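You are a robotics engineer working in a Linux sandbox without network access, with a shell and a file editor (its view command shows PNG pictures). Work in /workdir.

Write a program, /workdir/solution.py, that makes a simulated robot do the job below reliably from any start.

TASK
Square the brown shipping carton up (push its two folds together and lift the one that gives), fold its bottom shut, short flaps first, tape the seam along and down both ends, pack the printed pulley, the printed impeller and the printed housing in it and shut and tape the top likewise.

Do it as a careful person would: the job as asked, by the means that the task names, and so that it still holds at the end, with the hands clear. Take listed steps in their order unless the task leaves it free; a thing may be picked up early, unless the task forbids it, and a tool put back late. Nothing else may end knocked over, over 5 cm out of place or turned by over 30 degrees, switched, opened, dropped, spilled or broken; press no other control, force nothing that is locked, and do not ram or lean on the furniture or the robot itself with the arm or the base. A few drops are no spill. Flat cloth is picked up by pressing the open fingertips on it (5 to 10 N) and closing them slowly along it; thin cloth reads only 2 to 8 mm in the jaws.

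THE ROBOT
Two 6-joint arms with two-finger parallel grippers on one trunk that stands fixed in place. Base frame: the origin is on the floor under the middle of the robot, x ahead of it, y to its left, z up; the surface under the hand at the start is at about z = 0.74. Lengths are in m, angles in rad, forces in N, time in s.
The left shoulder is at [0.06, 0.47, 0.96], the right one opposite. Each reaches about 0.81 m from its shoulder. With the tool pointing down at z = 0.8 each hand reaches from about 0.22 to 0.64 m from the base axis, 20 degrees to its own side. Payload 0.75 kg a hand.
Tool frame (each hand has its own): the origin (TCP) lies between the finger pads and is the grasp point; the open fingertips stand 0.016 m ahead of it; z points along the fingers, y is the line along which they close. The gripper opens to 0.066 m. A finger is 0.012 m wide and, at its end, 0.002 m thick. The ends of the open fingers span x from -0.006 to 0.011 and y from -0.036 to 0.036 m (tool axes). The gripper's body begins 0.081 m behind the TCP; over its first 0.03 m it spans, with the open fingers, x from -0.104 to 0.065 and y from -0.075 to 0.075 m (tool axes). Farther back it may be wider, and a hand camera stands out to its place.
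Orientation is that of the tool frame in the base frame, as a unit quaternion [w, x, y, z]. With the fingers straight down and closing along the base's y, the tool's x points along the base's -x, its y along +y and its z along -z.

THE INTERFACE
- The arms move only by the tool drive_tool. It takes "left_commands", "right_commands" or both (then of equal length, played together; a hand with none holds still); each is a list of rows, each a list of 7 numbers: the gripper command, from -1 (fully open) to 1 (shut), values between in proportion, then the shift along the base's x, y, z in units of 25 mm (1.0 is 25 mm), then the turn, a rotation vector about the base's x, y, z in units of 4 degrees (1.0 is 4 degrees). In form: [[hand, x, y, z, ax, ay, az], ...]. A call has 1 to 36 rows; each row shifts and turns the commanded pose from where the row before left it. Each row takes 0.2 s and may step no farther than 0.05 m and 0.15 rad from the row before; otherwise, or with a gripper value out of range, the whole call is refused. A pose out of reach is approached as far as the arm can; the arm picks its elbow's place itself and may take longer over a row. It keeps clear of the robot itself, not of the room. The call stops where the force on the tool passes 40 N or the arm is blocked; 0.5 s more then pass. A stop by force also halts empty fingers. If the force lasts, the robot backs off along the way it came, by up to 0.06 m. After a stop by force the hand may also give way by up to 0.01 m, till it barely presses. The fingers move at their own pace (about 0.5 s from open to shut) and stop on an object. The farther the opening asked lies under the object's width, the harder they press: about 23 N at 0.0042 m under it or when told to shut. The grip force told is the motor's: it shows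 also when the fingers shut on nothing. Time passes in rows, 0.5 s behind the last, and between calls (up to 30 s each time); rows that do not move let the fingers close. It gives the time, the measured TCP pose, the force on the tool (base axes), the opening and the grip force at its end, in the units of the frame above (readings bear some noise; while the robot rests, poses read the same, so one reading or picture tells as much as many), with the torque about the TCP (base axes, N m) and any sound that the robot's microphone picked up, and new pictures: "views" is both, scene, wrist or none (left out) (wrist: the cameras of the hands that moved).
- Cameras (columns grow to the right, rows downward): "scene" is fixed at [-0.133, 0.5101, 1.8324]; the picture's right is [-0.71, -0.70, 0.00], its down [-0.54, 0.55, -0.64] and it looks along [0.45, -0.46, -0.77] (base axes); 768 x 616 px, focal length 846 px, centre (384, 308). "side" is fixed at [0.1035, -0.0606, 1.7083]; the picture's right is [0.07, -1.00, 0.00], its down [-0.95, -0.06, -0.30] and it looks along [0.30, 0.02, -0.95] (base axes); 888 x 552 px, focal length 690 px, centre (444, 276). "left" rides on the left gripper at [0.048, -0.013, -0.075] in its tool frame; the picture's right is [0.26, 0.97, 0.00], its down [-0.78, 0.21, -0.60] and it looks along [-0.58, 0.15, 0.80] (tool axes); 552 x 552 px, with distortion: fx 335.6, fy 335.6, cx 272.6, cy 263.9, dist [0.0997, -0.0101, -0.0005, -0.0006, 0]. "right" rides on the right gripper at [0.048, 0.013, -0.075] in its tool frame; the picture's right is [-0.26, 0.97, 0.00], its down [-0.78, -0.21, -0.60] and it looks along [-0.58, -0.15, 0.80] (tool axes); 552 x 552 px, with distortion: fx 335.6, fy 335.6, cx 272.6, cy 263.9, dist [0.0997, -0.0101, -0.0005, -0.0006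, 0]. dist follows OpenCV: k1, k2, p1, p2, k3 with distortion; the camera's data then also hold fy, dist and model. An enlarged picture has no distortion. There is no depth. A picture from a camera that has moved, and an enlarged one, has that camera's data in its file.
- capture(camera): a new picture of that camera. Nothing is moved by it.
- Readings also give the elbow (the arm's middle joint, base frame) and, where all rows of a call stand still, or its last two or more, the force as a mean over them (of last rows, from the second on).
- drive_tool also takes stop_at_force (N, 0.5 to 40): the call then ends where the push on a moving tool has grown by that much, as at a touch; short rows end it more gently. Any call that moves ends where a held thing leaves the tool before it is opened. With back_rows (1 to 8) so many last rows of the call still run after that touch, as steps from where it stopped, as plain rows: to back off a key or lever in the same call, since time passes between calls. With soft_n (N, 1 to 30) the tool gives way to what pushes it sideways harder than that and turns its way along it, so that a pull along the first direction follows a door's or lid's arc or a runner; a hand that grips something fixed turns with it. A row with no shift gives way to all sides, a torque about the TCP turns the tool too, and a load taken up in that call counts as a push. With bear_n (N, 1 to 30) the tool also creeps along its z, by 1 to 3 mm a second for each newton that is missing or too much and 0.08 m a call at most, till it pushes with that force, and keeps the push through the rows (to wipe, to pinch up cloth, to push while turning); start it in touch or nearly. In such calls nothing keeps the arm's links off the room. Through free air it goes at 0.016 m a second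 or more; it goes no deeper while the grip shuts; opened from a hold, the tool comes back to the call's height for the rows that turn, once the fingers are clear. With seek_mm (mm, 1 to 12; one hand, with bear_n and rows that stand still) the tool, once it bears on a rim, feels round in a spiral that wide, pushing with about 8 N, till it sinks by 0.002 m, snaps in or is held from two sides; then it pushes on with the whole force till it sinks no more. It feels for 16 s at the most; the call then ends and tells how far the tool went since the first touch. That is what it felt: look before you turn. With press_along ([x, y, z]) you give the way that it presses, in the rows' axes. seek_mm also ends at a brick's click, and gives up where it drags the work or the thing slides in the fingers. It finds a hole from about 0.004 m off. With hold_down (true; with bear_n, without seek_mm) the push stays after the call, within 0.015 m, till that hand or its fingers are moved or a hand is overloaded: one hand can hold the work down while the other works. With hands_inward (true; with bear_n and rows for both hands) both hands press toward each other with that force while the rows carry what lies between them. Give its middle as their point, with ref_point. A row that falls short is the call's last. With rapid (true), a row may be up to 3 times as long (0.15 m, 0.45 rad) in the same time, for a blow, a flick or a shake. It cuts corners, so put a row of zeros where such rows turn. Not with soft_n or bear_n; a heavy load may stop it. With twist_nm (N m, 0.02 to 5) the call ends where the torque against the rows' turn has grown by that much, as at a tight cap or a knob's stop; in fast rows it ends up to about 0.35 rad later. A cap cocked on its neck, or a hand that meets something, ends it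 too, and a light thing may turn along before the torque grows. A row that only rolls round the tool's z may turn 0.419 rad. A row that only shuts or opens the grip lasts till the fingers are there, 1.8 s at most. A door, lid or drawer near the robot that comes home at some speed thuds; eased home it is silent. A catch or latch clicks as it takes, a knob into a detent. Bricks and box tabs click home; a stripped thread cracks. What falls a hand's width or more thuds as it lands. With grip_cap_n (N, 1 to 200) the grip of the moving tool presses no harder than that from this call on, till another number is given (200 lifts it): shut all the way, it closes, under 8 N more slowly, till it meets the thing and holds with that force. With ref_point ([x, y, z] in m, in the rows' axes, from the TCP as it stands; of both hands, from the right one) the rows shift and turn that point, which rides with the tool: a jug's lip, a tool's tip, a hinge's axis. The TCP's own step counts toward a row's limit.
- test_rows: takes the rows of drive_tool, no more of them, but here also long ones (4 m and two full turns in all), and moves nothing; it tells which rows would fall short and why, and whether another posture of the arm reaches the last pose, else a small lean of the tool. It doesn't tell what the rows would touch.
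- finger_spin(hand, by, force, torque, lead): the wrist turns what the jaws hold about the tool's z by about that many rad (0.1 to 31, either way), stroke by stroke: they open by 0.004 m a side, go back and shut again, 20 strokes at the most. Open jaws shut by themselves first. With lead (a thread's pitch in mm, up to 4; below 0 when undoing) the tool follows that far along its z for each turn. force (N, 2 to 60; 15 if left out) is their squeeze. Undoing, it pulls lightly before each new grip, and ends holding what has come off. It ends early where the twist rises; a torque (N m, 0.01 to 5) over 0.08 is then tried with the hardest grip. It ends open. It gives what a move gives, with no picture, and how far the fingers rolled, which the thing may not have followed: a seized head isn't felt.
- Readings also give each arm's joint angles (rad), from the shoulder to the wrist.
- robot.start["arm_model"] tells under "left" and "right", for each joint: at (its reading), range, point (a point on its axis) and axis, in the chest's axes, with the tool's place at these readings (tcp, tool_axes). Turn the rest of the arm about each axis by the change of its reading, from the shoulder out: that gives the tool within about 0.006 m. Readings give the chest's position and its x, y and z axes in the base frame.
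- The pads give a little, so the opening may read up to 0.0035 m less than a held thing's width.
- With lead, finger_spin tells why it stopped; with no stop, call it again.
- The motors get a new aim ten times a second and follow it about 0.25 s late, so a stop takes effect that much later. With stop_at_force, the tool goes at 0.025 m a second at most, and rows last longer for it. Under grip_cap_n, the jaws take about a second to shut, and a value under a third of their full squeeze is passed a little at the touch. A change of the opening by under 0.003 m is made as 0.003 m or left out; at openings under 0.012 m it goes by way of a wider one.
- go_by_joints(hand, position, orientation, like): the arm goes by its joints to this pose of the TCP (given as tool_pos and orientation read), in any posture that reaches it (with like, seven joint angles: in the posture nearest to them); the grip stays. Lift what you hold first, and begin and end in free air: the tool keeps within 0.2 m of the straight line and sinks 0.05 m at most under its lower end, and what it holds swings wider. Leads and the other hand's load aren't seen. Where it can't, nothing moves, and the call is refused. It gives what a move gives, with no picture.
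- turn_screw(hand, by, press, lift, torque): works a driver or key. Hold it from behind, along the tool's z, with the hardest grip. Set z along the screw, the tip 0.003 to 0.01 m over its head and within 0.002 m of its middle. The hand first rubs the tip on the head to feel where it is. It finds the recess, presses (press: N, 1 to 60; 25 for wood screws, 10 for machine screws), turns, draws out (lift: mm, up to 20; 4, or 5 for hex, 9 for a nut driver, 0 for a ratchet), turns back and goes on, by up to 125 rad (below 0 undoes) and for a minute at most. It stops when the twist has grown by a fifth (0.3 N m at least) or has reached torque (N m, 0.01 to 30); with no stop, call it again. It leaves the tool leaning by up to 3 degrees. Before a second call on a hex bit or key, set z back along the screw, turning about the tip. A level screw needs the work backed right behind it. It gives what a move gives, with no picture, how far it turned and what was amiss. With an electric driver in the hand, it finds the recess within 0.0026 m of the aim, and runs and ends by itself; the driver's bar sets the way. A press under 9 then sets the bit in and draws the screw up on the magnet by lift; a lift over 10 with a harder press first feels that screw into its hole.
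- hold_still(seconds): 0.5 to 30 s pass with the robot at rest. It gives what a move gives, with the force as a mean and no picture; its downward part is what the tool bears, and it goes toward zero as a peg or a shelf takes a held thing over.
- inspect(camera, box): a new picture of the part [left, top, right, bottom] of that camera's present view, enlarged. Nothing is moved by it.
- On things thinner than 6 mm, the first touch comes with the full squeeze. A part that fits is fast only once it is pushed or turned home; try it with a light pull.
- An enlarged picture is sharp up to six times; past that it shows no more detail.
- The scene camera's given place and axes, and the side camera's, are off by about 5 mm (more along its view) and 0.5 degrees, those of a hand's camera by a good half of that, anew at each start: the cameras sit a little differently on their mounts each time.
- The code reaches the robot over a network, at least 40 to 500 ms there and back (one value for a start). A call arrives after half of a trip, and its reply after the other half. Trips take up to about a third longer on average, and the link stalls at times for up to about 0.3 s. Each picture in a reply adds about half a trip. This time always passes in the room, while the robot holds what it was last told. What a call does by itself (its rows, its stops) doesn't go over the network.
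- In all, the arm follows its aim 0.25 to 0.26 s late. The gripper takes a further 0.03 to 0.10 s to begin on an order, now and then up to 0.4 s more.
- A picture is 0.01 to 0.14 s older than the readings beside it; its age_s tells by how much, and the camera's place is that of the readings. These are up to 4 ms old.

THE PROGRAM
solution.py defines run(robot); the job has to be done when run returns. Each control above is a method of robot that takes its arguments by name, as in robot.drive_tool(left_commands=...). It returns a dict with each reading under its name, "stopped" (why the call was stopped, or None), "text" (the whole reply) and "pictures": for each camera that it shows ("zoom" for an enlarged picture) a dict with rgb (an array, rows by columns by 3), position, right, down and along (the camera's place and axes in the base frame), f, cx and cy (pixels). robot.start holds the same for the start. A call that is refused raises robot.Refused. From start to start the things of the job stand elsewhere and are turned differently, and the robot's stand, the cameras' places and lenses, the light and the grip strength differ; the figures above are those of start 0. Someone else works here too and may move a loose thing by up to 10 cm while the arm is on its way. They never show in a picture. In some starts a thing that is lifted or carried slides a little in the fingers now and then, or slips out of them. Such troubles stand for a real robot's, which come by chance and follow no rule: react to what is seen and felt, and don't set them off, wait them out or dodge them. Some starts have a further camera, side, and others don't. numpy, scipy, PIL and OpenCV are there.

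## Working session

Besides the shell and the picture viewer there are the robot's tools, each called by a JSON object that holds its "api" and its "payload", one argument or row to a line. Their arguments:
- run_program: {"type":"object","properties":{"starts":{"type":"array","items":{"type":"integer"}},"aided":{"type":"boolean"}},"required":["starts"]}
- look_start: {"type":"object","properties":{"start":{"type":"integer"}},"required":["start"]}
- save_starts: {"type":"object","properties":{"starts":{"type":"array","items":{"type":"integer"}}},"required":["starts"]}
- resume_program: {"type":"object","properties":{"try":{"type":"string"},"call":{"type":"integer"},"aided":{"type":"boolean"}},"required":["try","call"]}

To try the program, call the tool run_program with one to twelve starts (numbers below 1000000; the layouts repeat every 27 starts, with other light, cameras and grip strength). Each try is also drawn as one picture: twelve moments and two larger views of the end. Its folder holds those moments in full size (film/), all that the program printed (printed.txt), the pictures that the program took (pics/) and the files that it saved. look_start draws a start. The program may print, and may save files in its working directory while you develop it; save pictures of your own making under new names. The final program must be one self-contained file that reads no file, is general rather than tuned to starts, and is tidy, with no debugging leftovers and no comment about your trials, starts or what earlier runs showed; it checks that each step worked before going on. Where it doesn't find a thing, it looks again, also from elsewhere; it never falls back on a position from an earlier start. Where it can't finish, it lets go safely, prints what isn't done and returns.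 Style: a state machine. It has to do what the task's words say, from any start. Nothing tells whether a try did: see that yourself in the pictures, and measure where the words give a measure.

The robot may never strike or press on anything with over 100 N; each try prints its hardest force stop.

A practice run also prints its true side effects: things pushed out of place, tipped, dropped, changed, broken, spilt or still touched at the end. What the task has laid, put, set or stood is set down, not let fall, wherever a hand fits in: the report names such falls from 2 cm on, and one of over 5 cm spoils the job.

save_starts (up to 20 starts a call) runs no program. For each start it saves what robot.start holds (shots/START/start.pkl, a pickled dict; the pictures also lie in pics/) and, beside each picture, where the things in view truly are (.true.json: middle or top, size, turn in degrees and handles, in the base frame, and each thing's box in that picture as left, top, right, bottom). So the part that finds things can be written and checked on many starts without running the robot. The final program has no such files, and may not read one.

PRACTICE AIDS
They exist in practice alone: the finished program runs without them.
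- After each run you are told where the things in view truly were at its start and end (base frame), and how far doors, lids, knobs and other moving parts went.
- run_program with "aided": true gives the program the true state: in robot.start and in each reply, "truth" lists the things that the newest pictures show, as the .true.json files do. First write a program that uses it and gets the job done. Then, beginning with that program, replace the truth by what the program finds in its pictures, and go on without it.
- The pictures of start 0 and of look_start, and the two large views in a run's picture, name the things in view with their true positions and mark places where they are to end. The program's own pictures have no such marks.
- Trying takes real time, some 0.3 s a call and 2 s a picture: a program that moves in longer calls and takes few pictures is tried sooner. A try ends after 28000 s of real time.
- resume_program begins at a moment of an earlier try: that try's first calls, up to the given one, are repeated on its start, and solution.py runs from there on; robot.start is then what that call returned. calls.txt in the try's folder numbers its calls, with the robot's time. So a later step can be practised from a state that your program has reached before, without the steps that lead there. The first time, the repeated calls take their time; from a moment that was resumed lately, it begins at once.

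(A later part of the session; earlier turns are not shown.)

```bash
cd /workdir && sed -n 660,1007p src/70_job.py
```

```text
        self.bend(folding, 100, 153)
        self.bend(lambda angle: {hand: touch(hand, angle, 0, 0) for hand in HANDS}, 148, 75)
        self.arms.shift({hand: EZ * 0.1 + EY * 0.04 * SIDE[hand] for hand in HANDS})

    def spread(self):
        """Bends the long flaps outward, so that a hand fits between them."""
        def touch(hand, angle, gap, torque):
            root, out, _ = flaps[hand]
            along, normal = flap_axes(out, angle)
            R = axes(slanted(-out, np.interp(-angle, [0, 90], [86, 65])), x=-np.cross(out, EZ) * SIDE[hand])
            pose = tip_at(root + along * 0.058 - normal * (CARD / 2 + gap), R, (0, -0.033 * np.sign(R[:, 1] @ out), 0))
            return pose, normal * torque / 0.058 * np.interp(-angle, [0, 50], [0.5, 1])

        def spreading(angle, gap=0.0):
            return {hand: touch(hand, min(angle, flaps[hand][2]), gap, 0.33) for hand in HANDS}

        flaps = self.flaps(LONG_WALLS)
        first = max(angle for *_, angle in flaps.values())
        self.reach(lambda gap: spreading(first, gap), 0.013, 0.06, {hand: OPEN for hand in HANDS})
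        self.expected = self.carton.but(flaps={(wall, TOP): -47 for wall in LONG_WALLS})
        self.bend(spreading, first, -90)
        self.bend(lambda angle: {hand: touch(hand, angle, 0.004, 0) for hand in HANDS}, -88, -40)
        self.arms.shift({hand: EZ * 0.1 for hand in HANDS})

    def fold_long(self):
        """Folds the right flap shut while the left hand backs the wall, then the left flap while the right hand sits
        astride the rim. The left hand's fingers end astride the seam, where they hold both flaps."""
        def touch(hand, angle, gap=0.0):
            root, out, rest = flaps[hand]
            ahead, (along, normal) = np.cross(out, EZ) * SIDE[hand], flap_axes(out, angle)
            if hand == "right":
                R = axes(slanted(-out, np.interp(angle, [-47, 0, 60, 90], [10, 45, 57, 50])), x=-ahead)
                lever, aside, corner = 0.051, 0.015, (0, 0.034, 0)
            else:
                first, last = axes(slanted(-out, 50 + min(angle, 0)), x=-ahead), leaning(turn(-EZ * rad(10)) @ ahead, 55)
                R = Pose(root, first).toward(Pose(root, last), np.interp(angle, [10, 80], [0, 1])).R
                lever, aside = 0.058, -np.interp(angle, [10, 40], [0.02, 0.03])
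                corner = (np.interp(angle, [10, 40], [0, 0.006]), 0.019, 0)
            pose = tip_at(root + along * lever + ahead * aside + normal * (CARD / 2 + gap), R, corner)
            return pose, -normal * np.interp(angle - min(rest, 30), [0, 55], [0.09, 0.39]) / lever

        def right_flap(angle, gap=0.0):
            (root, out, rest), (pose, push) = flaps["left"], touch("right", angle, gap)
            wall = root + np.cross(out, EZ) * 0.015 - EZ * 0.012 + out * (CARD / 2 + 1.6 * gap)
            return {"right": (pose, push), "left": (tip_at(wall, touch("left", min(rest, -20))[0].R), -level(push))}

        def left_flap(angle):
            pose, push = touch("left", angle)
            return {"left": (pose, push), "right": (touch("right", 90)[0], -0.7 * level(push) - EZ * 10)}

        arms, carton, flaps = self.arms, self.carton, self.flaps(LONG_WALLS)
        self.reach(lambda gap: right_flap(flaps["right"][2], gap), 0.05, 0.03, {"left": SHUT, "right": OPEN})
        self.bend(right_flap, flaps["right"][2], 90)
        arms.press({"left": np.zeros(3), "right": -EZ * 10})
        arms.shift({"left": flaps["left"][1] * 0.05})
        for gap, grip in ((0.05, SHUT), (0.013, opening(0.036)), (0, opening(0.036))):
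            arms.grip["left"] = grip
            arms.move({"left": touch("left", flaps["left"][2], gap)[0]}, step=0.008 + gap / 2)
        self.bend(left_flap, flaps["left"][2], 90)
        arms.press({"left": -EZ * 16, "right": np.zeros(3)})
        arms.shift({"right": vec(0, -0.08, 0.06)})
        arms.grip["right"] = OPEN
        arms.swing({"right": peering("right", carton.pose.p, 90, 40, 0.45)})
        shut = carton.but(square=90, flaps={(wall, carton.rest): 90 for wall in WALLS})
        seen = fit_carton(self.pictures(["right"]), shut, LONG_WALLS)[1]
        self.carton = self.expected = seen
        if min(seen.upper(LONG_WALLS)) < SHUT_ANGLE:
            raise Trouble("the long flaps are not held shut")
        return "take_gun"

    def hold_shut(self):
        """Sets the left hand's fingers astride the seam of flaps that a first length of tape holds down."""
        arms = self.arms
        astride = self.carton.seam() @ tip_at(vec(-0.03, 0.019, 0), leaning(heading(rad(-10)), 55), (0.006, 0.019, 0))
        arms.grip["left"] = opening(0.036)
        self.alone("left", arms.above("left", astride, 0.1))
        self.confirm_carton()
        arms.move({"left": astride + EZ * 0.035})
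        arms.settle(["left"])
        arms.move({"left": astride}, step=0.008, push={"left": -EZ * 8})
        arms.press({"left": -EZ * 16})
        return "take_gun"

    # ---- the tape

    @staticmethod
    def gun_arc(gun, shares):
        """The hand lifts the handle and tips forward while the roller stays on the table: the gun swings in the fingers."""
        grip = gun @ gun_hold(90, -0.048, 0.025)
        return [grip.about(grip.p, gun.R @ -EY * rad(16 * t)) + gun.R @ vec(1 - math.cos(0.6 * t), 0, math.sin(0.6 * t)) * 0.2
                for t in shares]

    def within_wrist(self, gun):
        """The gun's pose, turned about the grip just so far that the wrist can follow."""
        for angle in sorted(range(-16, 17), key=abs):
            turned = gun.about(gun @ gun_hold(90).p, EZ * rad(angle))
            path = self.gun_arc(turned, (0, 0.5, 1))
            if self.arms.ease("right", [path[0] + EZ * 0.07, *path, path[-1] + EZ * 0.05]) > 0.06:
                return turned
        raise Trouble("the tape gun is out of reach")

    def seek_gun(self, first=0):
        """Looks for the gun where it was, from two sides, and then all over its half of the table."""
        for choice in range(first, first + 2):
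            found = find_gun(self.peer("right", self.gun.p, choice), around(self.gun.p, 0.18 + 0.12 * (choice > first)))
            if found:
                break
        else:
            found = find_gun(self.sweep(["right"], first)) or find_gun(self.sweep(["right"], first + 3))
        if found is None:
            raise Trouble("the tape gun is not seen")
        self.gun = found

    def grip_gun(self):
        """Looks for the gun, and shuts the fingers on its handle with the hand's camera toward the roll."""
        arms = self.arms
        for choice in range(4):
            self.seek_gun(choice)
            gun = self.within_wrist(self.gun)
            grip, = self.gun_arc(gun, [0])
            arms.descend({"right": grip + EZ * 0.07}, 0.06)
            if handle_is_at(self.pictures(["right"]), self.gun):
                break
            arms.rise(["right"], 0.06)
        else:
            raise Trouble("the tape gun keeps moving")
        arms.grip["right"] = opening(0.05)
        arms.move({"right": grip + EZ * 0.04})
        arms.settle(["right"])
        arms.move({"right": grip}, step=0.015)
        self.held["right"] = "gun"
        arms.set_grip({"right": SHUT})
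        self.check_hold("right")
        return gun

    def seat(self, hold):
        """Notes the hand's pose in the gun's axes, and with it where the gun weighs and where its roller is."""
        self.hold = hold
        self.arms.load["right"] = GUN_WEIGHT, hold.inverse() @ GUN_MIDDLE
        self.arms.contact["right"] = hold.inverse() @ ROLLER

    def see_roller(self):
        """The left hand's camera tells where the seam runs, and how far the gun has swung in the fingers."""
        arms, (view,) = self.arms, self.pictures(["left"], False)
        self.seam = find_seam(view, self.seam)
        offset = roller_offset(view, Pose(arms.pose("right") @ arms.contact["right"], self.seam.R))
        self.seat(self.hold.about(self.hold.p, -EY * offset / norm(ROLLER - self.hold.p)))

    def gun_tool(self, along, up, lean, push=(0, 0, 0), aside=0.0):
        """The hand's pose for the roller so far along the seam and above it, while the roller pushes with that force.

        The gun leans toward the robot by so many degrees, or by more where the arm is too short.
        """
        for extra in range(0, 21, 2):
            R = turn(-EY * rad(lean + extra)) @ np.column_stack([-EZ, EX, -EY])
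            torque = np.cross(R @ (ROLLER - self.hold.p), push) + np.cross(R @ (GUN_MIDDLE - self.hold.p), EZ * GUN_WEIGHT)
            twist = (torque[1] - np.clip(torque[1], -GRIP_FIRM, GRIP_FIRM)) / GRIP_STIFFNESS
            gun = Pose(vec(along, self.aside + aside, up) + self.drift - R @ ROLLER, R)
            pose = self.seam @ gun @ self.hold @ Pose(np.zeros(3), turn(EZ * twist))
            if self.arms.ease("right", [pose]) > -0.02:
                return pose
        raise Trouble("the seam is out of reach")

    def take_gun(self):
        """Lifts the gun so that it swings into its seat, and brings it to the far end of the seam."""
        arms, left_at = self.arms, self.gun
        gun = self.grip_gun()
        if self.gun.apart(left_at)[0] > 0.02:  # someone has given it a new place
            self.home = self.gun
        self.seat(SEATED)
        arms.follow({"right": self.gun_arc(gun, np.linspace(0.2, 1, 5))}, step=0.016, grip_cap_n=11)
        arms.shift({"right": EZ * 0.05}, step=0.02, rest=3, grip_cap_n=200)
        self.check_hold("right")
        self.seam, self.aside, self.drift = self.carton.seam(), ASIDE, np.zeros(3)
        arms.swing({"right": GUN_ALOFT})
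        arms.swing({"right": self.gun_tool(0.09, 0.03, 17, aside=-0.22)})
        arms.follow({"right": [self.gun_tool(0.135, 0.025, 26, aside=aside) for aside in (-0.12, 0)]})
        self.check_hold("right")
        self.see_roller()
        arms.follow({"right": [self.gun_tool(0.135, 0.025, 26), self.gun_tool(AT_WALL + 0.018, -0.02, 22)]})
        return "tape_far_wall"

    def lead_roller(self, points, step=0.012):
        """Leads the roller through points (along, up, lean, push along, push up), and counts the rips of the tape.

        The left hand pushes against it, and tells how the carton moves. Where the roller bears down, its aim follows
        the carton's give; where it does not push, its aim is put right.
        """
        arms, pushes = self.arms, [vec(point[3], 0, point[4]) for point in points]
        holding, down = arms.pose("left").p, arms.push["left"] * EZ
        arms.follow({"right": [self.gun_tool(*point[:3], push) for point, push in zip(points, pushes)], "left": [arms.goal("left")]},
                    pushes={"right": [self.seam.R @ push for push in pushes],
                            "left": [down - 0.6 * self.seam.R @ level(push) for push in pushes]}, step=step, twist=0.08)
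        self.check_hold("right")
        self.seam += level(arms.pose("left").p - holding)
        off = (arms.pose("right") @ arms.contact["right"] - arms.goal("right") @ arms.contact["right"]) @ self.seam.R
        free = np.abs(pushes[-1]) < 2
        self.drift = np.clip(np.where(free, 0.4 * self.drift - 0.6 * off, (self.drift + 0.6 * off) * EZ), -0.015, 0.015)
        if arms.heard("rip"):
            time.sleep(0.6)  # rips that follow each other within a second are heard as one
        return arms.heard("rip") and not arms.heard("snap")

    def tape_wall(self, side, strokes):
        """Rolls over an end wall in the strokes that strokes(reach) gives, until each draws enough tape.

        A stroke is its first and last height and lean, and the number of rips that it has to make.
        """
        wall, clear, asides = side * AT_WALL, side * (AT_WALL + 0.012), itertools.cycle((0.01, -0.02, 0.03, -0.02))
        for push, reach in ((3.7, 0), (3.7, 0.004), (4.3, 0.004), (4.3, 0.008), (5, 0.008)):
            rips, enough = [], True
            for first, last, least in strokes(reach):
                points = np.linspace(first, last, len(stations(first[0], last[0], 0.008)))
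                self.lead_roller([(clear, *first, 0, 0)])
                rips.append(sum(self.lead_roller([(wall, *point, -push * side, 0)], 0.007) for point in points))
                enough &= rips[-1] >= least
                self.lead_roller([(wall, *last, 0, 0), (clear, *last, 0, 0)])
            if enough:
                return
            if not any(rips):
                self.aside += next(asides)
        raise Trouble("the tape does not take on the end wall")

    def tape_far_wall(self):
        self.tape_wall(1, lambda reach: [((-0.039 - reach, 9), (-0.005 + reach / 2, 14), 3)])
        self.lead_roller([(AT_WALL + 0.01, 0.026, 24, 0, 0)])
        return "tape_seam"

    def tape_seam(self):
        """Rolls toward the robot; once the first length holds the flaps, the left hand moves over to the rim."""
        self.lead_roller([(0.103, 0.026, 18, 0, 0)])
        self.aside = ASIDE
        self.see_roller()
        self.lead_roller([(0.103, 0.022, 18, 0, 0)])
        rips = self.lead_roller([(0.102, ROLLER_RADIUS, 16, 0, -force) for force in (0, 7)], 0.007)
        for along in np.linspace(0.102, -0.1, 17):
            if self.drift[2] < -0.01:
                raise Trouble("the roller has left the top of the carton")
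            if 0.045 < along < 0.055:
                self.hold_rim()
            rips += self.lead_roller([(along, ROLLER_RADIUS, np.interp(along, [0.06, 0.1], [8, 16]), -1.5, -7)], 0.013)
        if rips < 10:
            raise Trouble("the tape does not take on the seam")
        self.lead_roller([(-0.1, ROLLER_RADIUS, 10, 0, 0)])
        self.drift = np.zeros(3)
        self.lead_roller([(-0.104, 0.024, 10, 0, 0), (-AT_WALL - 0.018, 0.022, 30, 0, 0)])
        return "tape_near_wall"

    def hold_rim(self):
        arms = self.arms
        rim = self.seam @ tip_at(vec(0, 0.062, 0.001), leaning(-EY, 45), (0.006, 0, 0))
        arms.press({"left": np.zeros(3)})
        arms.shift({"left": vec(-0.01, 0.02, 0.03)})
        arms.grip["left"] = OPEN
        arms.move({"left": rim + vec(0, 0.01, 0.025)})
        arms.move({"left": rim}, step=0.012)
        arms.bear_down({"left": 20})

    def tape_near_wall(self):
        self.aside = NEAR_ASIDE
        self.tape_wall(-1, lambda reach: [((-0.02, NEAR_LEAN), (-0.002 + reach / 2, NEAR_LEAN), 1),
                                          ((-0.016, NEAR_LEAN), (-0.041 - reach, NEAR_LEAN), 2)])
        return "cut"

    def cut(self):
        """Tilts the gun until its teeth part the tape."""
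        arms, parted = self.arms, False
        for lean, push in zip(range(48, 19, -4), np.linspace(3, 6, 8)):
            teeth = (TEETH - ROLLER) @ vec(math.sin(rad(lean)), math.cos(rad(lean)), 0)
            self.lead_roller([(-AT_WALL - max(teeth - ROLLER_RADIUS, 0), -0.035, lean, push, 0)])
            parted |= arms.heard("snap")
            if arms.heard("snap") and not arms.heard("rip"):
                break
        if not parted:
            raise Trouble("the tape does not part")
        self.expected = self.carton.but(taped=self.taped + (self.end,))
        arms.press({"right": np.zeros(3)})
        arms.shift({"right": self.seam.R @ vec(-0.02, 0, 0.01)}, step=0.01)
        arms.shift({"right": EZ * 0.09}, step=0.025)
        arms.press({"left": np.zeros(3)})
        arms.shift({"left": vec(0, 0.04, 0.08)})
        self.withdraw(["left"])
        arms.shift({"right": vec(0.08, -0.15, 0)})
        return "return_gun"

    def return_gun(self):
        """Lays the gun back where it lay: roller first, then the handle swings down."""
        arms, path = self.arms, self.gun_arc(self.within_wrist(self.home), np.linspace(0.96, 0, 6))
        if arms.goal("right").p[1] > -0.33:
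            arms.swing({"right": GUN_ALOFT})
        arms.descend({"right": path[0] + EZ * 0.015}, 0.075, step=0.02)
        self.lower_gun(path)

    def lower_gun(self, path, **options):
        arms = self.arms
        self.check_hold("right")
        arms.load["right"] = 1.5, np.zeros(3)
        arms.follow({"right": path}, step=0.012, **options)
        arms.unload("right")
        self.release("right", 0.05)
        self.gun = self.home
        arms.rise(["right"], 0.12, grip_cap_n=200)
        self.seek_gun()

    def fetch_gun(self):
        """Takes a gun that lies amiss by the end of its handle, and lifts it until it hangs in the fingers."""
        def path(grip):
            high = Pose(vec(0.42, np.clip(end[1], -0.6, -0.35), TABLE + HANG + 0.045), axes(-EZ, y=level(grip.R[:, 1])))
            return [grip - grip.R[:, 2] * 0.05, grip, *((grip + EZ * 0.04).toward(high, t) for t in np.linspace(0, 1, 5))]

        def choices(skew):
            grips = (Pose(end, axes(slanted(heading(rad(azimuth)), dip), y=turn(EZ * rad(skew)) @ self.gun.R[:, 1]))
                     for dip in (90, 78, 66, 54) for azimuth in range(0, 360, 30))
            return [grip for grip in grips if abs(grip.R[2, 1]) < 0.45 and (grip @ HAND_BODY)[:, 2].min() > TABLE - 0.006 and
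                    arms.ease("right", path(grip)) > 0.02]

        self.seek_gun(self.visits["fetch_gun", len(self.taped)] - 1)
        arms, end = self.arms, self.gun @ HANGING.p + EZ * 0.002
        heights = stamp(self.heights("gun"), [self.gun @ TAPE_ROLL, self.gun @ GUN_FRAME])
        grip = roomiest(arms, "right", next(filter(None, map(choices, (0, 10, -10, 20, -20))), []), heights)
        if grip is None:
            raise Trouble("the tape gun is out of reach")
        hover, grip, *lift = path(grip)
        arms.grip["right"] = opening(0.056)
        arms.descend({"right": hover}, 0.07)
        arms.settle(["right"])
        arms.move({"right": grip}, step=0.012)
        self.held["right"] = "gun"
        arms.set_grip({"right": SHUT})
        self.check_hold("right")
        self.seat(HANGING)
        arms.follow({"right": lift}, step=0.02, rest=3, grip_cap_n=9)
        arms.set_grip({"right": SHUT}, grip_cap_n=200)
        return "lay_gun"

    def lay_gun(self):
        """Tips the hanging gun toward its plate, sets its nose on the table and lowers the handle."""
        def tool(lean):
            back = HANG * (1 - math.sin(rad(lean))) - np.interp(lean, [50, 84], [0.06, 0])
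            R = axes(slanted(ahead, np.interp(lean, [25, 70], [52, 85])), y=self.home.R[:, 1])
            return Pose(level(self.home @ HANGING.p) + ahead * back + EZ * (TABLE + HANG * math.cos(rad(lean))), R)

        ahead = self.home.R[:, 0]
        self.arms.descend({"right": tool(15) + EZ * 0.015}, 0.03, step=0.01)
        self.lower_gun([tool(lean) for lean in np.linspace(15, 84, 12)], grip_cap_n=9)


def run(robot):
    Job(robot).run()
```

```bash
cd /workdir && cat dev/ed.py && cat dev/mk.sh && cat dev/s.sh && cat dev/x.py && cat dev/j.py
```

```text
G,A,K,C,S,R,J=['/workdir/src/%s.py'%x for x in('10_geo','20_arms','30_cams','40_carton','50_sight','60_ground','70_job')]
def sub(f,a,b,n=1):
    s=open(f).read(); assert s.count(a)>=1,('missing',f,a); assert n==0 or s.count(a)==n,(f,a,s.count(a)); open(f,'w').write(s.replace(a,b))
def span(f,a,b,new):
    s=open(f).read(); i=s.index(a); j=s.index(b,i) if b else len(s); open(f,'w').write(s[:i]+new+s[j:])
#!/bin/bash
# usage: dev/mk.sh [-r checkpoint.pkl] files...
cd /workdir; R=""
if [ "$1" = "-r" ]; then R=$2; shift 2; fi
cat "$@" > solution.py
if [ -n "$R" ]; then python - "$R" >> solution.py <<'P'
import sys,zlib,base64
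print("\nRESUME=%r"%base64.b64encode(zlib.compress(open(sys.argv[1],'rb').read())).decode())
P
fi
python -m py_compile solution.py
#!/bin/bash
# s.sh run : one-line state sequence plus troubles and misseen things
for d in /workdir/runs/$1*; do echo "== $(basename $d)"; python3 - $d/log.txt <<'P'
import sys,re
out=[]
for l in open(sys.argv[1]):
    l=re.sub(r'\s+',' ',l.replace('array','')).strip().replace(', ',',')
    if l.startswith('>'): a=l[1:].split(); out.append(a[0].replace('tape_','')+a[1])
    elif re.match(r'(find|fit|flat|follow|pulley|impeller|housing|gun|hold) #',l):
        if 'MISSEEN' in l  or re.search(r'err .*\d\d\.',l) and 'MISSEEN' in l or re.match(r'\w+ #\d+ None',l): out.append('\n  !'+l[:130]+'\n')
    elif l.startswith(('tape_','cut','seam shift','roller off')) and ':' not in l: pass
    else: out.append('\n  *'+l[:110]+'\n')
print(' '.join(out).replace('\n \n','\n'))
P
done
FIX=False; MAXT=5; ROLL=0
def STOP(J,name):
    return name!='choose' and J.visits[name,len(J.taped)]>5


# ---- dev harness
import pickle,time,os,base64,zlib,traceback,sys
np.set_printoptions(precision=3,suppress=True,linewidth=190)
ROLL=True; TR={}; LOG=[]; RESUME=None; FIX=True; STOP=None; MAXT=6; DUMP=True; VERB=(); TRACE=(); TRACE_ROWS=4; TRACE_CAM='side'
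TRACE_IF=lambda J: any(norm(p)>.1 for p in J.arms.push.values())
class Proxy:
    def __init__(s,robot,n=0): s._r=robot; s.n=n; s.start=robot.start; s.Refused=robot.Refused; s.job=None
    def __getattr__(s,k):
        f=getattr(s._r,k)
        def g(**a):
            s.n+=1; r=f(**a); J=s.job
            for t in r.get('truth') or (): t['call']=s.n; TR[t['name'].replace('brown shipping ','').replace('printed ','')]=t
            if k!='capture' and J is not None:
                A=J.arms; A.reading=r
                LOG.append(dict(n=s.n,state=J.state,line=[f.lineno for f in traceback.extract_stack() if f.name not in('g','run','play','follow','move','<module>','wrapped')][-3:],aim=dict(A.aim),zero=dict(A.zero),push=dict(A.push),r={x:y for x,y in r.items() if x not in('pictures','truth')}))
                if J.state in VERB: show(J,'   ')
                if J.state in TRACE and k=='drive_tool' and TRACE_IF(J):
                    n=s.n; s.capture(camera=TRACE_CAM); T=truth_carton(s.n,J.true); J.true=T or J.true
                    print('  #%d'%n,*['%s%s m%s P%s'%(h[0],((A.pose(h)@A.contact[h])*1e3).round().astype(int),((A.pose(h)@A.contact[h]-A.goal(h)@A.contact[h])*1e3).round().astype(int),A.push[h].round().astype(int)) for h in HANDS],cs(T),gs(s.n),r.get('heard') or '')
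            return r
        return g
def freeze(o):
    if isinstance(o,Proxy): return {'__cls__':'Proxy'}
    if isinstance(o,Counter): return {'__cls__':'Counter','v':dict(o)}
    if isinstance(o,dict): return {k:freeze(v) for k,v in o.items() if k not in('pictures','truth') and not callable(v)}
    if isinstance(o,(list,tuple)): return type(o)(freeze(v) for v in o)
    if type(o).__name__=='View': return {'__cls__':'View','name':o.name,'png':cv2.imencode('.png',o.rgb)[1],'focal':o.focal,'centre':o.centre,'size':o.size,'pose':freeze(o.pose),'joints':o.joints,'layers':{},'edge':o.edge,'robot':o.robot}
    if type(o).__name__ in globals() and hasattr(o,'__dict__'): return {'__cls__':type(o).__name__,**freeze(o.__dict__)}
    return o
def thaw(o,robot=None):
    if isinstance(o,dict):
        if o.get('__cls__')=='Proxy': return robot
        if o.get('__cls__')=='Counter': return Counter(o['v'])
        if '__cls__' in o:
            c=globals()[o['__cls__']]; x=c.__new__(c); x.__dict__.update({k:thaw(v,robot) for k,v in o.items() if k!='__cls__'})
            if c is View: x.rgb=cv2.imdecode(x.png,1)
            return x
        return {k:thaw(v,robot) for k,v in o.items()}
    if isinstance(o,(list,tuple)): return type(o)(thaw(v,robot) for v in o)
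    return o
def show(J,tag='',hands=HANDS):
    a=J.arms
    print(tag,'#%d'%J.robot.n,*['%s p%s miss%s g%.0f'%(h[0],np.round(a.pose(h).p*1e3).astype(int),np.round(a.miss(h)*1e3).astype(int),a.gap(h)*1e3) for h in hands],a.reading['stopped'] or '',a.reading.get('heard') or '')
def truth_carton(since,old=None,TR=TR):
    C=Carton(TOP,(0,0),0,old.square if old else 90,old.flaps if old else None); C.pose=Pose(np.zeros(3),np.eye(3)); pts={}
    for k,t in TR.items():
        w=k.split()
        if w[0]!='carton' or t['call']<since or 'centre' not in t: continue
        if len(w)==1: pts[0]=t['centre']
        elif w[1] not in WALLS: continue
        elif w[2]=='wall': pts[3*WALLS.index(w[1])]=t['centre']; C.square=180-t['now'] if w[1]=='back' else t['now']
        else: pts[3*WALLS.index(w[1])+(1 if w[2]=='top' else 2)]=t['centre']; C.flaps[w[1],TOP if w[2]=='top' else BOTTOM]=t['now']
    if len(pts)<3: return None
    Q=C.panels(); a=np.array([Q[k].mean(0) for k in pts]); b=np.array([pts[k] for k in pts])
    if np.linalg.svd(a-a.mean(0))[1][1]<.01: return None
    R=Rotation.align_vectors(b-b.mean(0),a-a.mean(0))[0].as_matrix(); C.pose=Pose(b.mean(0)-R@a.mean(0),R)
    D=C.moved(Pose(np.zeros(3),np.eye(3))); D.tilt=deg(D.pose.apart(C.pose)[1]); D.lift=C.pose.p[2]-D.pose.p[2]
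    return D
def cs(C):
    if C is None: return 'None'
    return '%s(%.0f,%.0f) y%.0f sq%.0f'%({1:'TOP',-1:'BOT'}.get(C.rest,C.rest),*(C.pose.p[:2]*1e3),deg(C.yaw),C.square)+('' if C.rest in WALLS else ' f%s'%[round(x) for x in C.upper(WALLS)])+(' TILT%.0f'%C.tilt if getattr(C,'tilt',0)>3 else '')
def gs(n):
    t=TR.get('blue tape gun')
    if not t or t['call']<n or not 45<t['tilt']<135: return ''
    h=np.array(t['handles'][0]); d=t['centre']-h; l=math.atan2(d[0],-d[2])-rad(11.25); u=vec(math.sin(l),0,-math.cos(l)); v=vec(math.cos(l),0,math.sin(l))
    p=(h+.235*u-.0325*v+EY*d[1]*2.5)*1e3
    return 'GUN l%.0f t%d y%d [%.0f %.0f %.0f] g%.1f'%(deg(l),t['tilt'],t['yaw'],p[0],p[1],t['foot_top_z'][0]*1e3,spy.job.arms.gap('right')*1e3)
def cdiff(a,b):
    """Largest distance of a panel corner to the nearest true one."""
    A,B=a.panels().reshape(-1,3),b.panels().reshape(-1,3); return np.linalg.norm(A[:,None]-B,axis=-1).min(1).max()
def dump(J,kind,**d):
    if DUMP: pickle.dump(freeze(dict(state=J.state,views=J.seen,TR=dict(TR),n=J.robot.n,since=J.since,hands={h:J.arms.pose(h) for h in HANDS},**d)),open('%s_%03d.pkl'%(kind,J.robot.n),'wb'))
def tpart(J,name):
    t=TR.get(name); return t and t['call']>=J.since and t
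def spy(name,report):
    f=globals()[name]
    def g(views,*a,**k):
        if spy.depth: return f(views,*a,**k)
        spy.depth+=1; t=time.process_time()
        try: r=f(views,*a,**k)
        finally: spy.depth-=1
        spy.job.seen=views; spy.job.cpu+=time.process_time()-t
        return report(spy.job,r,*a,**k)
    globals()[name]=g
spy.depth=0
def r_carton(kind):
    def rep(J,r,*a,**k):
        C=r[1] if isinstance(r,tuple) else r; T=truth_carton(J.since,J.true); J.true=T or J.true
        d=cdiff(C,T) if C and T else 0; bad=T is not None and (C is None or d>.025)
        if kind!='follow' or bad or d>.012: print('    %s #%d'%(kind,J.robot.n),cs(C),'| true',cs(T),'d%.0f'%(d*1e3),'MISSEEN' if bad else '')
        dump(J,'c'+kind,args=a,result=C,true=T)
        if bad and FIX: return (0,T) if isinstance(r,tuple) else T
        return r
    return rep
def r_part(J,r,name,*a):
    t=tpart(J,name); d=r and t and (r[0].p[:2]-t['centre'][:2])*1e3; y=r and t and name=='housing' and deg(wrap(bearing(r[0].R[:,0])-rad(t['yaw']),math.pi))
    bad=bool(t and (r is None or norm(d)>10 or abs(y)>10 or r[1]!=(name!='housing')))
    if J.state!='choose' or bad: print('    %s #%d'%(name,J.robot.n),r and (r[0].p[:2]*1e3).round(),'err',None if d is None or d is False else np.round(d),y and round(y),t and t['tilt'] or '',('MISSEEN',t['centre']) if bad else '')
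    if J.state!='choose': dump(J,'p'+name,args=a,result=r)
    return r
def r_gun(J,r,*a):
    t=tpart(J,'blue tape gun'); print('    gun #%d'%J.robot.n,r and ((r.p[:2]*1e3).round(),round(deg(bearing(r.R[:,0])),1)),'| true',t and (t['centre'],t['yaw'],t['tilt'])); dump(J,'gun',args=a,result=r)
    return r
def r_hold(J,r,*a):
    print('    hold #%d dip %.1f'%(J.robot.n,deg(math.asin(-r.R[2,2]))),(r.p*1e3).round(1)); dump(J,'hold',args=a,result=r); return r
for _n,_r in dict(find_carton=r_carton('find'),find_flat_carton=r_carton('flat'),follow_carton=r_carton('follow'),fit_carton=r_carton('fit'),find_part=r_part,find_gun=r_gun).items(): spy(_n,_r)
def look_tape(J):
    J.withdraw(); J.pictures(); C=truth_carton(J.since,J.true) or J.carton; A=J.arms; rows=[]
    yaw=wrap(C.yaw,math.pi); S=placed(*C.pose.p[:2],yaw,C.pose.p[2]+.053)
    for side in (1,-1):
        t=S@vec(side*.1135,0,-.035); best=[]
        for h,az,dip,d in itertools.product(HANDS,(-50,-25,0,25,50),(30,45,60),(.18,.24)):
            P=peering(h,t,90+90*side+az,dip,d)
            if A.ease(h,[P])>.05 and clearance(J.heights(),P@HAND_BODY)>.02: best.append((math.cos(rad(az))*math.cos(rad(dip)),h,P))
        if not best: continue
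        _,h,P=max(best,key=lambda b:b[0]); A.swing({h:P},rest=2); v=J.pictures([h],False)[0]; J.withdraw([h])
        y,z=np.meshgrid(np.linspace(-.08,.08,480)*side,np.linspace(.01,-.11,360)); im=v.sample(v.rgb,S@np.stack([0*y+side*.1135,y,z],-1))
        im=np.clip(im*(140/max(im[60:300].mean(),10)),0,255).astype(np.uint8)
        for k in range(0,11): im[30+30*k,:12+12*(k%5==0)]=255
        rows.append(im)
    v=J.pictures(())[-1]; x,y=np.meshgrid(np.linspace(-.13,.13,480),np.linspace(.0975,-.0975,360)); rows.append(v.sample(v.rgb,S@np.stack([x,y,0*x],-1)))
    cv2.imwrite('tape_%d.png'%J.robot.n,np.hstack(rows)[...,::-1])
def gun_true(t):
    h=np.array(t['handles'][0]); d=t['centre']-h; l=math.atan2(d[0],-d[2])-rad(11.25); u=vec(math.sin(l),0,-math.cos(l)); v=vec(math.cos(l),0,math.sin(l))
    u[1]=u[0]*math.tan(rad(t['yaw'])) if abs(u[0])>.05 else d[1]*10
    if l>.5: v[1]=(math.cos(rad(t['tilt']))+u[1]*v[0])/u[0]
    R=axes(np.cross(u,v),x=u); return Pose(h-R@vec(-.093,-.0185,.029),R),l
def roller_true(J,hands=(),p=None):
    r=J.robot; n=r.n+1; r.capture(camera=J.fixed[-1]); J.seen=Job.pictures(J,hands,False); T=truth_carton(n,J.true) or J.true; J.true=T; t=TR.get('blue tape gun')
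    if not t or t['call']<n or T is None: return None
    g,l=gun_true(t); S=placed(*T.pose.p[:2],wrap(T.yaw,math.pi),T.pose.p[2]+.053)
    dump(J,'w',gun=dict(t),true=T,seam=J.seam,hold=J.hold,point=p,gap=J.arms.gap('right'))
    return np.round(S.inverse()@(g@ROLLER)*1e3).astype(int),round(deg(l))
def spy_roller(f=roller_offset,g=find_seam):
    global roller_offset,find_seam
    def roller_offset(v,p): r=f(v,p); print('       roller offset %.1f'%(r*1e3)); return r
    def find_seam(v,s): r=g(v,s); print('       seam shift %.1f yaw %.1f'%((r.p-s.p)[1]*1e3,deg(bearing(r.R[:,0])-bearing(s.R[:,0])))); return r
spy_roller()
class Halt(BaseException): pass
STATES='calibrate survey choose clear lay square_up roll turn fold_short spread pack fold_long hold_shut take_gun tape_far_wall tape_seam tape_near_wall cut return_gun seek fetch_gun lay_gun finish'.split()
def run(robot):
    global print
    import builtins; real=builtins.print; out=open('log.txt','w')
    def print(*a,**k): k['file']=out; real(*a,**k); out.flush()
    robot=Proxy(robot); first='calibrate'; J=Job(robot); J.true=None; J.since=0; J.cpu=0; J.state=None
    if RESUME:
        robot.n,first,old=pickle.loads(zlib.decompress(base64.b64decode(RESUME))); old=thaw(old,robot); J.arms.__dict__.update(old.__dict__.pop('arms').__dict__); J.__dict__.update(old.__dict__); J.visits['trouble']=0; J.__dict__.setdefault('astray',set()); J.edge=J.edge or J.ground.edge
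    robot.job=spy.job=J; J.seen=None
    def play(*a,f=J.arms.play,**k):
        global ROWS
        ROWS=TRACE_ROWS if J.state in TRACE and (k.get('push') or TRACE_IF(J)) else 36
        return f(*a,**k)
    J.arms.play=play
    def pictures(*a,f=J.pictures):
        if J.state!='survey': J.since=robot.n+1
        return f(*a)
    J.pictures=pictures
    marks=[]
    def lead(points,*a,f=J.lead_roller,**k):
        r=f(points,*a,**k); p=points[-1]; on=abs(p[3])+abs(p[4])>2; H=str(J.arms.reading.get('heard'))
        if on:
            t=roller_true(J,p=p) if ROLL and (not marks or len(marks)%3==0) and J.state!='cut' else None
            marks.append(('%.0f'%(p[0 if J.state=='tape_seam' else 2 if J.state=='cut' else 1]*(1 if J.state=='cut' else 1e3))+'(%d,%d,%d)'%(*t[0],) if t else '.')+'r'*('rip' in H)+'S'*('snap' in H))
        elif ROLL>1: t=roller_true(J,HANDS if p[0]>0 and p[1]>0 else ['right'],p); t and marks and marks.append('free(%d,%d,%d)'%(*t[0],))
        if marks and (not on or 'snap' in H): print('      ',J.state,' '.join(marks)); marks.clear()
        return r
    J.lead_roller=lead
    for name in STATES:
        def wrapped(f=getattr(J,name),name=name):
            J.state=name; J.seen=None
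            if name!='calibrate':
                J.visits[name,len(J.taped)]-=1; pickle.dump((robot.n,name,freeze(J)),open('ck_%03d_%s.pkl'%(robot.n,name),'wb')); J.visits[name,len(J.taped)]+=1
            if name!='choose': print('>%s #%d t=%.0f'%(name,robot.n,J.arms.reading['clock']))
            if STOP and STOP(J,name) or J.visits['trouble']>=MAXT: raise Halt()
            return f()
        setattr(J,name,wrapped)
    try: J.run(first)
    except Halt: print('HALT')
    except Exception: traceback.print_exc(file=out); real('CRASH')
    print('END #%d t=%.0f cpu=%.0f mem=%d'%(robot.n,J.arms.reading['clock'],J.cpu,__import__('resource').getrusage(0).ru_maxrss/1e3))
    pickle.dump(LOG,open('log.pkl','wb')); real('END',J.state,'#%d t=%.0f troubles'%(robot.n,J.arms.reading['clock']),J.visits['trouble'])
```

```bash
cd /workdir && cat src/10_geo.py src/20_arms.py
```

```text
import itertools
import math
import time
from collections import Counter

import cv2
import numpy as np
from scipy.optimize import least_squares
from scipy.spatial.distance import cdist
from scipy.spatial.transform import Rotation

# ---------------------------------------------------------------- geometry

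TABLE = 0.74
TIP = 0.016  # from the grasp point to the fingertips
HANDS = ("left", "right")
SIDE, OTHER = {"left": 1.0, "right": -1.0}, {"left": "right", "right": "left"}
rad, deg = math.radians, math.degrees


def vec(*a):
    return np.array(a, float)


EX, EY, EZ = np.eye(3)


def norm(v):
    return float(np.linalg.norm(v))


def unit(v):
    return np.asarray(v, float) / norm(v)


def turn(v):
    """Rotation matrix of a rotation vector."""
    return cv2.Rodrigues(np.asarray(v, float))[0]


def turn_of(R):
    """Rotation vector of a rotation matrix."""
    return Rotation.from_matrix(R).as_rotvec()


def heading(a):
    return vec(math.cos(a), math.sin(a), 0)


def bearing(v):
    return math.atan2(v[1], v[0])


def level(v):
    return vec(v[0], v[1], 0)


def wrap(a, period=2 * math.pi):
    return (a + period / 2) % period - period / 2


def axes(z, x=None, y=None):
    """Tool axes with the fingers along z, and x or y as near as can be to the one given."""
    z = unit(z)
    x = np.cross(y, z) if x is None else np.asarray(x, float)
    x = unit(x - z * (x @ z))
    return np.column_stack([x, np.cross(z, x), z])


def slanted(toward, dip):
    """The direction that points along a level vector and dips by so many degrees."""
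    return unit(toward) * math.cos(rad(dip)) - EZ * math.sin(rad(dip))


class Pose:
    """A place and three axes."""

    def __init__(self, p, R):
        self.p, self.R = np.asarray(p, float), np.asarray(R, float)

    def __matmul__(self, other):
        if isinstance(other, Pose):
            return Pose(self.p + self.R @ other.p, self.R @ other.R)
        return self.p + np.asarray(other, float) @ self.R.T

    def __add__(self, shift):
        return Pose(self.p + shift, self.R)

    def __sub__(self, shift):
        return Pose(self.p - shift, self.R)

    def inverse(self):
        return Pose(-self.R.T @ self.p, self.R.T)

    def about(self, centre, rotvec):
        S = turn(rotvec)
        return Pose(centre + S @ (self.p - centre), S @ self.R)

    def toward(self, other, t):
        return Pose(self.p + t * (other.p - self.p), turn(t * turn_of(other.R @ self.R.T)) @ self.R)

    def apart(self, other):
        return norm(other.p - self.p), norm(turn_of(other.R @ self.R.T))


def placed(x, y, yaw, z=TABLE):
    return Pose(vec(x, y, z), turn(EZ * yaw))


def nudge(values):
    """A small motion, given as a shift and a rotation vector in one row."""
    return Pose(values[:3], turn(values[3:]))


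STILL = nudge(np.zeros(6))


class Trouble(Exception):
    """A step did not work out."""


# -------------------------------------------------------------- kinematics

SHOULDER = {hand: vec(0.06, 0.47 * SIDE[hand], 0.96) for hand in HANDS}
UPPER_ARM, ELBOW_SET, FOREARM, WRIST = math.hypot(0.3, 0.06), math.atan2(0.06, 0.3), 0.3, 0.2
JOINT_RANGE = np.array([[-3.05, 3.05], [-1.81, 1.22], [0.035, 3.10], [-3.05, 3.05], [-1.83, 2.19], [-3.05, 3.05]])
FLANGE = np.array([[0, 0, 1.0], [0, 1, 0], [-1, 0, 0]])


def links(hand, q):
    """The tool's pose, the elbow and the wrist at these joint angles."""
    s = -SIDE[hand]
    waist = turn(EZ * s * q[0])
    elbow = SHOULDER[hand] + waist @ turn(EY * (q[1] + ELBOW_SET)) @ EZ * UPPER_ARM
    forearm = waist @ turn(EY * (q[1] + q[2] - math.pi / 2))
    wrist = elbow + forearm @ EX * FOREARM
    tool = forearm @ turn(EX * s * q[3]) @ turn(EY * q[4]) @ turn(EX * s * q[5])
    return Pose(wrist + tool @ EX * WRIST, tool @ FLANGE), elbow, wrist


def forward(hand, q):
    return links(hand, q)[0]


def inverse(hand, pose):
    """Joint angles for a pose (elbow up, wrist bent forward), or None if the arm is too short."""
    s = -SIDE[hand]
    d = pose.p - pose.R[:, 2] * WRIST - SHOULDER[hand]
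    span, out = norm(d), math.hypot(d[0], d[1])
    c = (UPPER_ARM ** 2 + span ** 2 - FOREARM ** 2) / (2 * UPPER_ARM * span)
    if abs(c) > 1:
        return None
    waist, lean = math.atan2(d[1], d[0]), math.atan2(out, d[2]) - math.acos(c)
    dip = math.atan2(UPPER_ARM * math.cos(lean) - d[2], out - UPPER_ARM * math.sin(lean))
    M = (turn(EZ * waist) @ turn(EY * dip)).T @ pose.R @ FLANGE.T
    return vec(s * waist, lean - ELBOW_SET, dip - lean + ELBOW_SET + math.pi / 2, s * math.atan2(M[1, 0], -M[2, 0]),
               math.acos(np.clip(M[0, 0], -1, 1)), s * math.atan2(M[0, 1], M[0, 2]))


def tip_at(point, R, corner=(0, 0, 0)):
    """The pose with these axes that has the fingertip, or a corner so far beside it, at the point."""
    return Pose(point - R @ (EZ * TIP + corner), R)


def leaning(toward, dip):
    """Tool axes that point along a level vector and dip, with the jaws level and the camera on the underside."""
    return axes(slanted(toward, dip), y=np.cross(EZ, toward))


def block(us, vs, zs):
    return np.array([[u, v, z] for u in us for v in vs for z in zs])


def hand_solids(gap):
    """Convex solids in the tool's axes: the two fingers, their rail, the two boxes on it and the wrist."""
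    cuts = (TIP, 0.006, 0.002), (0, 0.008, 0.01), (-0.045, 0.025, 0.033)
    fingers = [np.concatenate([block((-half, half), (side * gap / 2, side * (gap / 2 + thick)), [z]) for z, half, thick in cuts])
               for side in (1, -1)]
    return fingers + [block((-0.022, 0.022), (-0.078, 0, 0.078), (-0.075, -0.11)), block((0.035, 0.065), (-0.03, 0.03), (-0.07, -0.1)),
                      block((-0.11, -0.05), (-0.021, 0.021), (-0.085, -0.14)), block((-0.03, 0.03), (-0.03, 0.03), (-0.045, -0.2))]


def arm_solids(hand, q, gap):
    """The hand and the forearm as convex solids in the base frame."""
    tool, elbow, wrist = links(hand, q)
    cube = block(*[(-0.04, 0.04)] * 3)
    return [tool @ solid for solid in hand_solids(gap)] + [np.concatenate([wrist + cube, elbow + cube])]


# -------------------------------------------------------------------- arms

OPEN, SHUT = -1.0, 1.0
ROW_SHIFT, ROW_TURN, ROWS = 0.045, 0.14, 36
DRAG = np.radians([0.2, 0.65, 0.6, 0.2, 0.25, 0.3])  # how far friction keeps each joint behind its command
STIFFNESS = vec(70, 280, 260, 22, 65, 13)  # of the joints, N m a rad
ARCHES = [vec(out, up, 0, 0, 0, 0) for out, up in  # of the waist and the shoulder
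          ((0, 0), (0, 0.12), (0.12, 0), (0.1, 0.12), (0, 0.25), (0.25, 0), (0.2, 0.25), (0, 0.4), (0.3, 0.4))]
SAG = 9.0  # the arm hangs under its command as if this force pulled at the wrist


def opening(width):
    """The gripper command for this gap between the fingers."""
    return 1 - 2 * min(width / 0.066, 1)


def torques(hand, q, push, contact, weight, centre):
    """The joint torques that hold up the arm and a weight and make the contact point push with this force."""
    def work(q):
        tool, _, wrist = links(hand, q)
        return (tool @ contact) @ push + (tool @ centre)[2] * weight + tool.p[2] + SAG * wrist[2]

    here = work(q)
    return vec(*((work(q + step) - here) / 1e-5 for step in np.eye(6) * 1e-5))


class Arms:
    """Moves the hands to true poses, making up for the errors of the arms' stands and joints, their give and friction."""

    def __init__(self, robot, crowding):
        self.robot, self.reading, self.crowding = robot, robot.start, crowding
        self.zero, self.stand = {hand: np.zeros(6) for hand in HANDS}, {hand: STILL for hand in HANDS}
        self.grip = {hand: OPEN if self.gap(hand) > 0.06 else SHUT for hand in HANDS}
        self.sent, self.aim, self.lead, self.trim, self.push = {}, {}, {}, {}, {}
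        self.contact, self.load = {}, {}
        for hand in HANDS:
            self.unload(hand)
            self.restart(hand)

    def unload(self, hand):
        """The hand bears no weight, and touches with its fingertips."""
        self.load[hand], self.contact[hand] = (0.0, np.zeros(3)), EZ * TIP

    def restart(self, hand):
        """The robot's command has fallen back to about where the hand is."""
        self.sent[hand], self.aim[hand] = self.told_pose(hand), self.joints(hand)
        self.lead[hand], self.trim[hand], self.push[hand] = np.zeros(6), np.zeros(6), np.zeros(3)

    def give(self, hand):
        return torques(hand, self.aim[hand], self.push[hand], self.contact[hand], *self.load[hand]) / STIFFNESS

    def command(self, hand):
        """The pose to ask for, so that the joints get to their aim and the hand pushes as it should."""
        return forward(hand, self.aim[hand] - self.zero[hand] + self.lead[hand] + self.trim[hand] + self.give(hand))

    def advance(self, hand, q, push):
        """Takes a new aim and push. Friction works against the way in which either changes."""
        step, give = q - self.aim[hand], self.give(hand)
        self.aim[hand], self.push[hand] = q, push
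        self.lead[hand] = np.clip(self.lead[hand] + 4 * step + self.give(hand) - give, -DRAG, DRAG)
        self.trim[hand] = self.trim[hand] * math.exp(-norm(step) / 0.7)

    def anchor(self, hand, q):
        """Goes to these joint angles by an absolute command, so that later steps count from a known pose."""
        self.restart(hand)
        self.aim[hand] = q
        pose = self.command(hand)
        x, y, z, w = Rotation.from_matrix(pose.R).as_quat().tolist()
        self.reading = self.robot.go_by_joints(hand=hand, position=pose.p.tolist(), orientation=[w, x, y, z],
                                               like=np.insert(q - self.zero[hand], 2, 0).tolist())
        self.sent[hand] = pose
        self.check([hand])

    def check(self, hands):
        fault = self.reading["stopped"] or next((key for key in self.reading if "out of reach" in key), None)
        if fault:
            for hand in hands:
                self.restart(hand)
            raise Trouble(fault)

    def heard(self, sound):
        return sound in str(self.reading.get("heard"))

    def set_errors(self, hand, zero, stand):
        self.aim[hand] = self.aim[hand] + zero - self.zero[hand]
        self.zero[hand], self.stand[hand] = zero, stand

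    def told_pose(self, hand):
        w, x, y, z = self.reading[hand + "_orientation"]
        return Pose(self.reading[hand + "_tool_pos"], Rotation.from_quat([x, y, z, w]).as_matrix())

    def told_joints(self, hand):
        return np.delete(np.array(self.reading[hand + "_joint angles"], float), 2)

    def joints(self, hand):
        return self.told_joints(hand) + self.zero[hand]

    def pose(self, hand):
        return self.stand[hand] @ forward(hand, self.joints(hand))

    def goal(self, hand):
        return self.stand[hand] @ forward(hand, self.aim[hand])

    def miss(self, hand):
        """How far the hand stands from its goal."""
        return self.pose(hand).p - self.goal(hand).p

    def gap(self, hand):
        return self.reading[hand + "_finger_gap"]

    def limits(self, hand):
        """The joints' lowest and highest angles, such that the true angles and the told ones are both in range."""
        return JOINT_RANGE[:, 0] + np.maximum(self.zero[hand], 0), JOINT_RANGE[:, 1] + np.minimum(self.zero[hand], 0)

    def posture(self, hand, pose):
        """The joint angles for a pose, or None if it is out of reach."""
        q, (low, high) = inverse(hand, self.stand[hand].inverse() @ pose), self.limits(hand)
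        return q if q is not None and (q > low).all() and (q < high).all() else None

    def solve(self, hand, pose):
        q = self.posture(hand, pose)
        if q is None:
            raise Trouble("the %s hand cannot reach %s" % (hand, np.round(pose.p, 3)))
        return q

    def ease(self, hand, path):
        """How far, in rad, the arm stays from its limits, from full stretch and from a straight wrist along a path."""
        track = [self.posture(hand, pose) for pose in path]
        if any(q is None for q in track) or np.abs(np.diff(track, axis=0)).max(initial=0) > 1.2:
            return -1.0
        q, (low, high) = np.array(track), self.limits(hand)
        return min((q - low).min(), (high - q).min(), q[:, 4].min() - 0.25, q[:, 2].min() / 2 - 0.25)

    def above(self, hand, pose, height):
        """The pose raised by so much, or by as much of it as the arm reaches with ease."""
        raised = (pose + EZ * rise for rise in np.linspace(height, 0, 9))
        return next((high for high in raised if self.ease(hand, [high]) > 0), pose)

    def play(self, tracks, push=None, rest=0, **options):
        """Plays lists of joint angles, one a row, while the pushes change to those given."""
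        moving = max(len(track) for track in tracks.values())
        ramps = {hand: (push or {}).get(hand, self.push[hand]) for hand in tracks}
        ramps = {hand: ramp if np.ndim(ramp) == 2 else np.linspace(self.push[hand], ramp, moving + 1)[1:]
                 for hand, ramp in ramps.items()}
        for first in range(0, moving + rest, ROWS):
            commands = {}
            for hand, track in tracks.items():
                rows = commands[hand + "_commands"] = []
                for i in range(first, min(moving + rest, first + ROWS)):
                    self.advance(hand, track[min(i, len(track) - 1)], ramps[hand][min(i, moving - 1)])
                    was, now = self.sent[hand], self.command(hand)
                    shift, angle = was.apart(now)
                    self.sent[hand] = now = was.toward(now, 1 / max(1, shift / 0.0495, angle / 0.149))
                    rows.append([self.grip[hand], *((now.p - was.p) / 0.025).tolist(),
                                 *(turn_of(now.R @ was.R.T) / rad(4)).tolist()])
            self.reading = self.robot.drive_tool(**commands, **options)
            self.check(tracks)

    def follow(self, paths, step=ROW_SHIFT, twist=ROW_TURN, pushes=None, **options):
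        """The hands pass through their lists of poses together, on straight lines, with a push for each pose."""
        last = {hand: self.goal(hand) for hand in paths}
        tracks, ramps = {hand: [] for hand in paths}, {hand: [self.push[hand]] for hand in pushes or ()}
        for i in range(max(len(path) for path in paths.values())):
            goals = {hand: path[min(i, len(path) - 1)] for hand, path in paths.items()}
            spans = [last[hand].apart(goals[hand]) for hand in paths]
            count = max(1, *(math.ceil(max(shift / step, angle / twist)) for shift, angle in spans))
            for count in (count, 2 * count, 3 * count):  # near a straight wrist the joints need more time
                legs = {hand: [self.solve(hand, last[hand].toward(goals[hand], k / count)) for k in range(count + 1)]
                        for hand in paths}
                if np.abs(np.diff(list(legs.values()), axis=1)).max() < 0.3:
                    break
            for hand in paths:
                tracks[hand] += legs[hand][1:]
            for hand, ramp in ramps.items():
                ramp += list(np.linspace(ramp[-1], pushes[hand][i], count + 1)[1:])
            last = goals
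        if pushes:
            options["push"] = {hand: ramp[1:] for hand, ramp in ramps.items()}
        self.play(tracks, **options)

    def move(self, goals, **options):
        self.follow({hand: [goal] for hand, goal in goals.items()}, **options)

    def shift(self, shifts, **options):
        self.move({hand: self.goal(hand) + shift for hand, shift in shifts.items()}, **options)

    def route(self, hand, goal, beside):
        """A way by the joints while the other hand takes the way beside it; it arches where it would pass near things."""
        start, end = self.aim[hand], self.solve(hand, goal) if isinstance(goal, Pose) else goal
        crowding, ts, options = self.crowding(hand), np.linspace(0, 1, len(beside))[:, None], []
        for arch in ARCHES:
            way = np.clip(start + ts * (end - start) - np.sin(ts * math.pi) * arch, *self.limits(hand))
            cost = sum(crowding(forward(hand, q), forward(OTHER[hand], other)) for q, other in zip(way[1:-1], beside[1:-1]))
            options.append((cost + 0.01 * norm(arch), way))
            if cost < 0.001 or norm(end - start) < 0.05:
                break
        return min(options, key=lambda option: option[0])[1]

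    def swing(self, goals, **options):
        """The hands go to poses, or to joint angles, by their joints."""
        ways, effort = {hand: np.tile(self.aim[hand], (21, 1)) for hand in HANDS}, np.full(20, 1e-6)
        for hand in list(goals) * len(goals):
            ways[hand] = self.route(hand, goals[hand], ways[OTHER[hand]])
        for hand in goals:
            poses = [forward(hand, q) for q in ways[hand]]
            spans = np.array([a.apart(b) for a, b in zip(poses, poses[1:])]) / (ROW_SHIFT, ROW_TURN)
            effort = np.column_stack([effort, spans, np.abs(np.diff(ways[hand], axis=0)) / 0.2]).max(1)
        spent = np.cumsum([0, *effort])
        marks = np.linspace(0, spent[-1], math.ceil(spent[-1]) + 1)[1:]
        self.play({hand: np.column_stack([np.interp(marks, spent, angles) for angles in ways[hand].T]) for hand in goals},
                  **options)

    def descend(self, goals, height, **options):
        """The hands swing to places above their goals and come straight down."""
        self.swing({hand: self.above(hand, goal, height) for hand, goal in goals.items()})
        self.move(goals, **options)

    def rise(self, hands, height, **options):
        self.move({hand: self.above(hand, self.goal(hand), height) for hand in hands}, **options)

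    def press(self, push, rows=4, **options):
        """The hands keep their aims and change how they push."""
        self.play({hand: [self.aim[hand]] * rows for hand in push}, push=push, **options)

    def bear_down(self, forces, rounds=6):
        """The hands go down until they bear on something with these forces. Gives how far above their aims that is."""
        before = {hand: self.goal(hand).p[2] for hand in forces}
        self.press({hand: self.push[hand] * (1, 1, 0) - EZ * force for hand, force in forces.items()})
        for _ in range(rounds):
            shifts = {hand: EZ * self.miss(hand)[2] for hand in forces if abs(self.miss(hand)[2]) > 0.001}
            if not shifts:
                break
            self.shift(shifts)
        return {hand: EZ * (self.pose(hand).p[2] - before[hand]) for hand in forces}

    def set_grip(self, grips, **options):
        self.grip.update(grips)
        self.play({hand: [self.aim[hand]] * 2 for hand in grips}, **options)

    def settle(self, hands, within=0.0015, tries=3):
        """Corrects what is left of the joints' errors, in free air; what that takes against friction is not kept."""
        kept = {hand: self.trim[hand] + self.aim[hand] - self.joints(hand) for hand in hands}
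        for _ in range(tries):
            off = [hand for hand in hands if norm(self.miss(hand)) > within]
            if not off:
                break
            for hand in off:
                error = self.aim[hand] - self.joints(hand)
                error[np.abs(error) < rad(0.1)] = 0
                self.trim[hand] = self.trim[hand] + error
                self.lead[hand] = np.where(error * self.lead[hand] < 0, 0.5 * DRAG * np.sign(error), self.lead[hand])
            self.play({hand: [self.aim[hand]] for hand in off})
        self.trim.update(kept)
```

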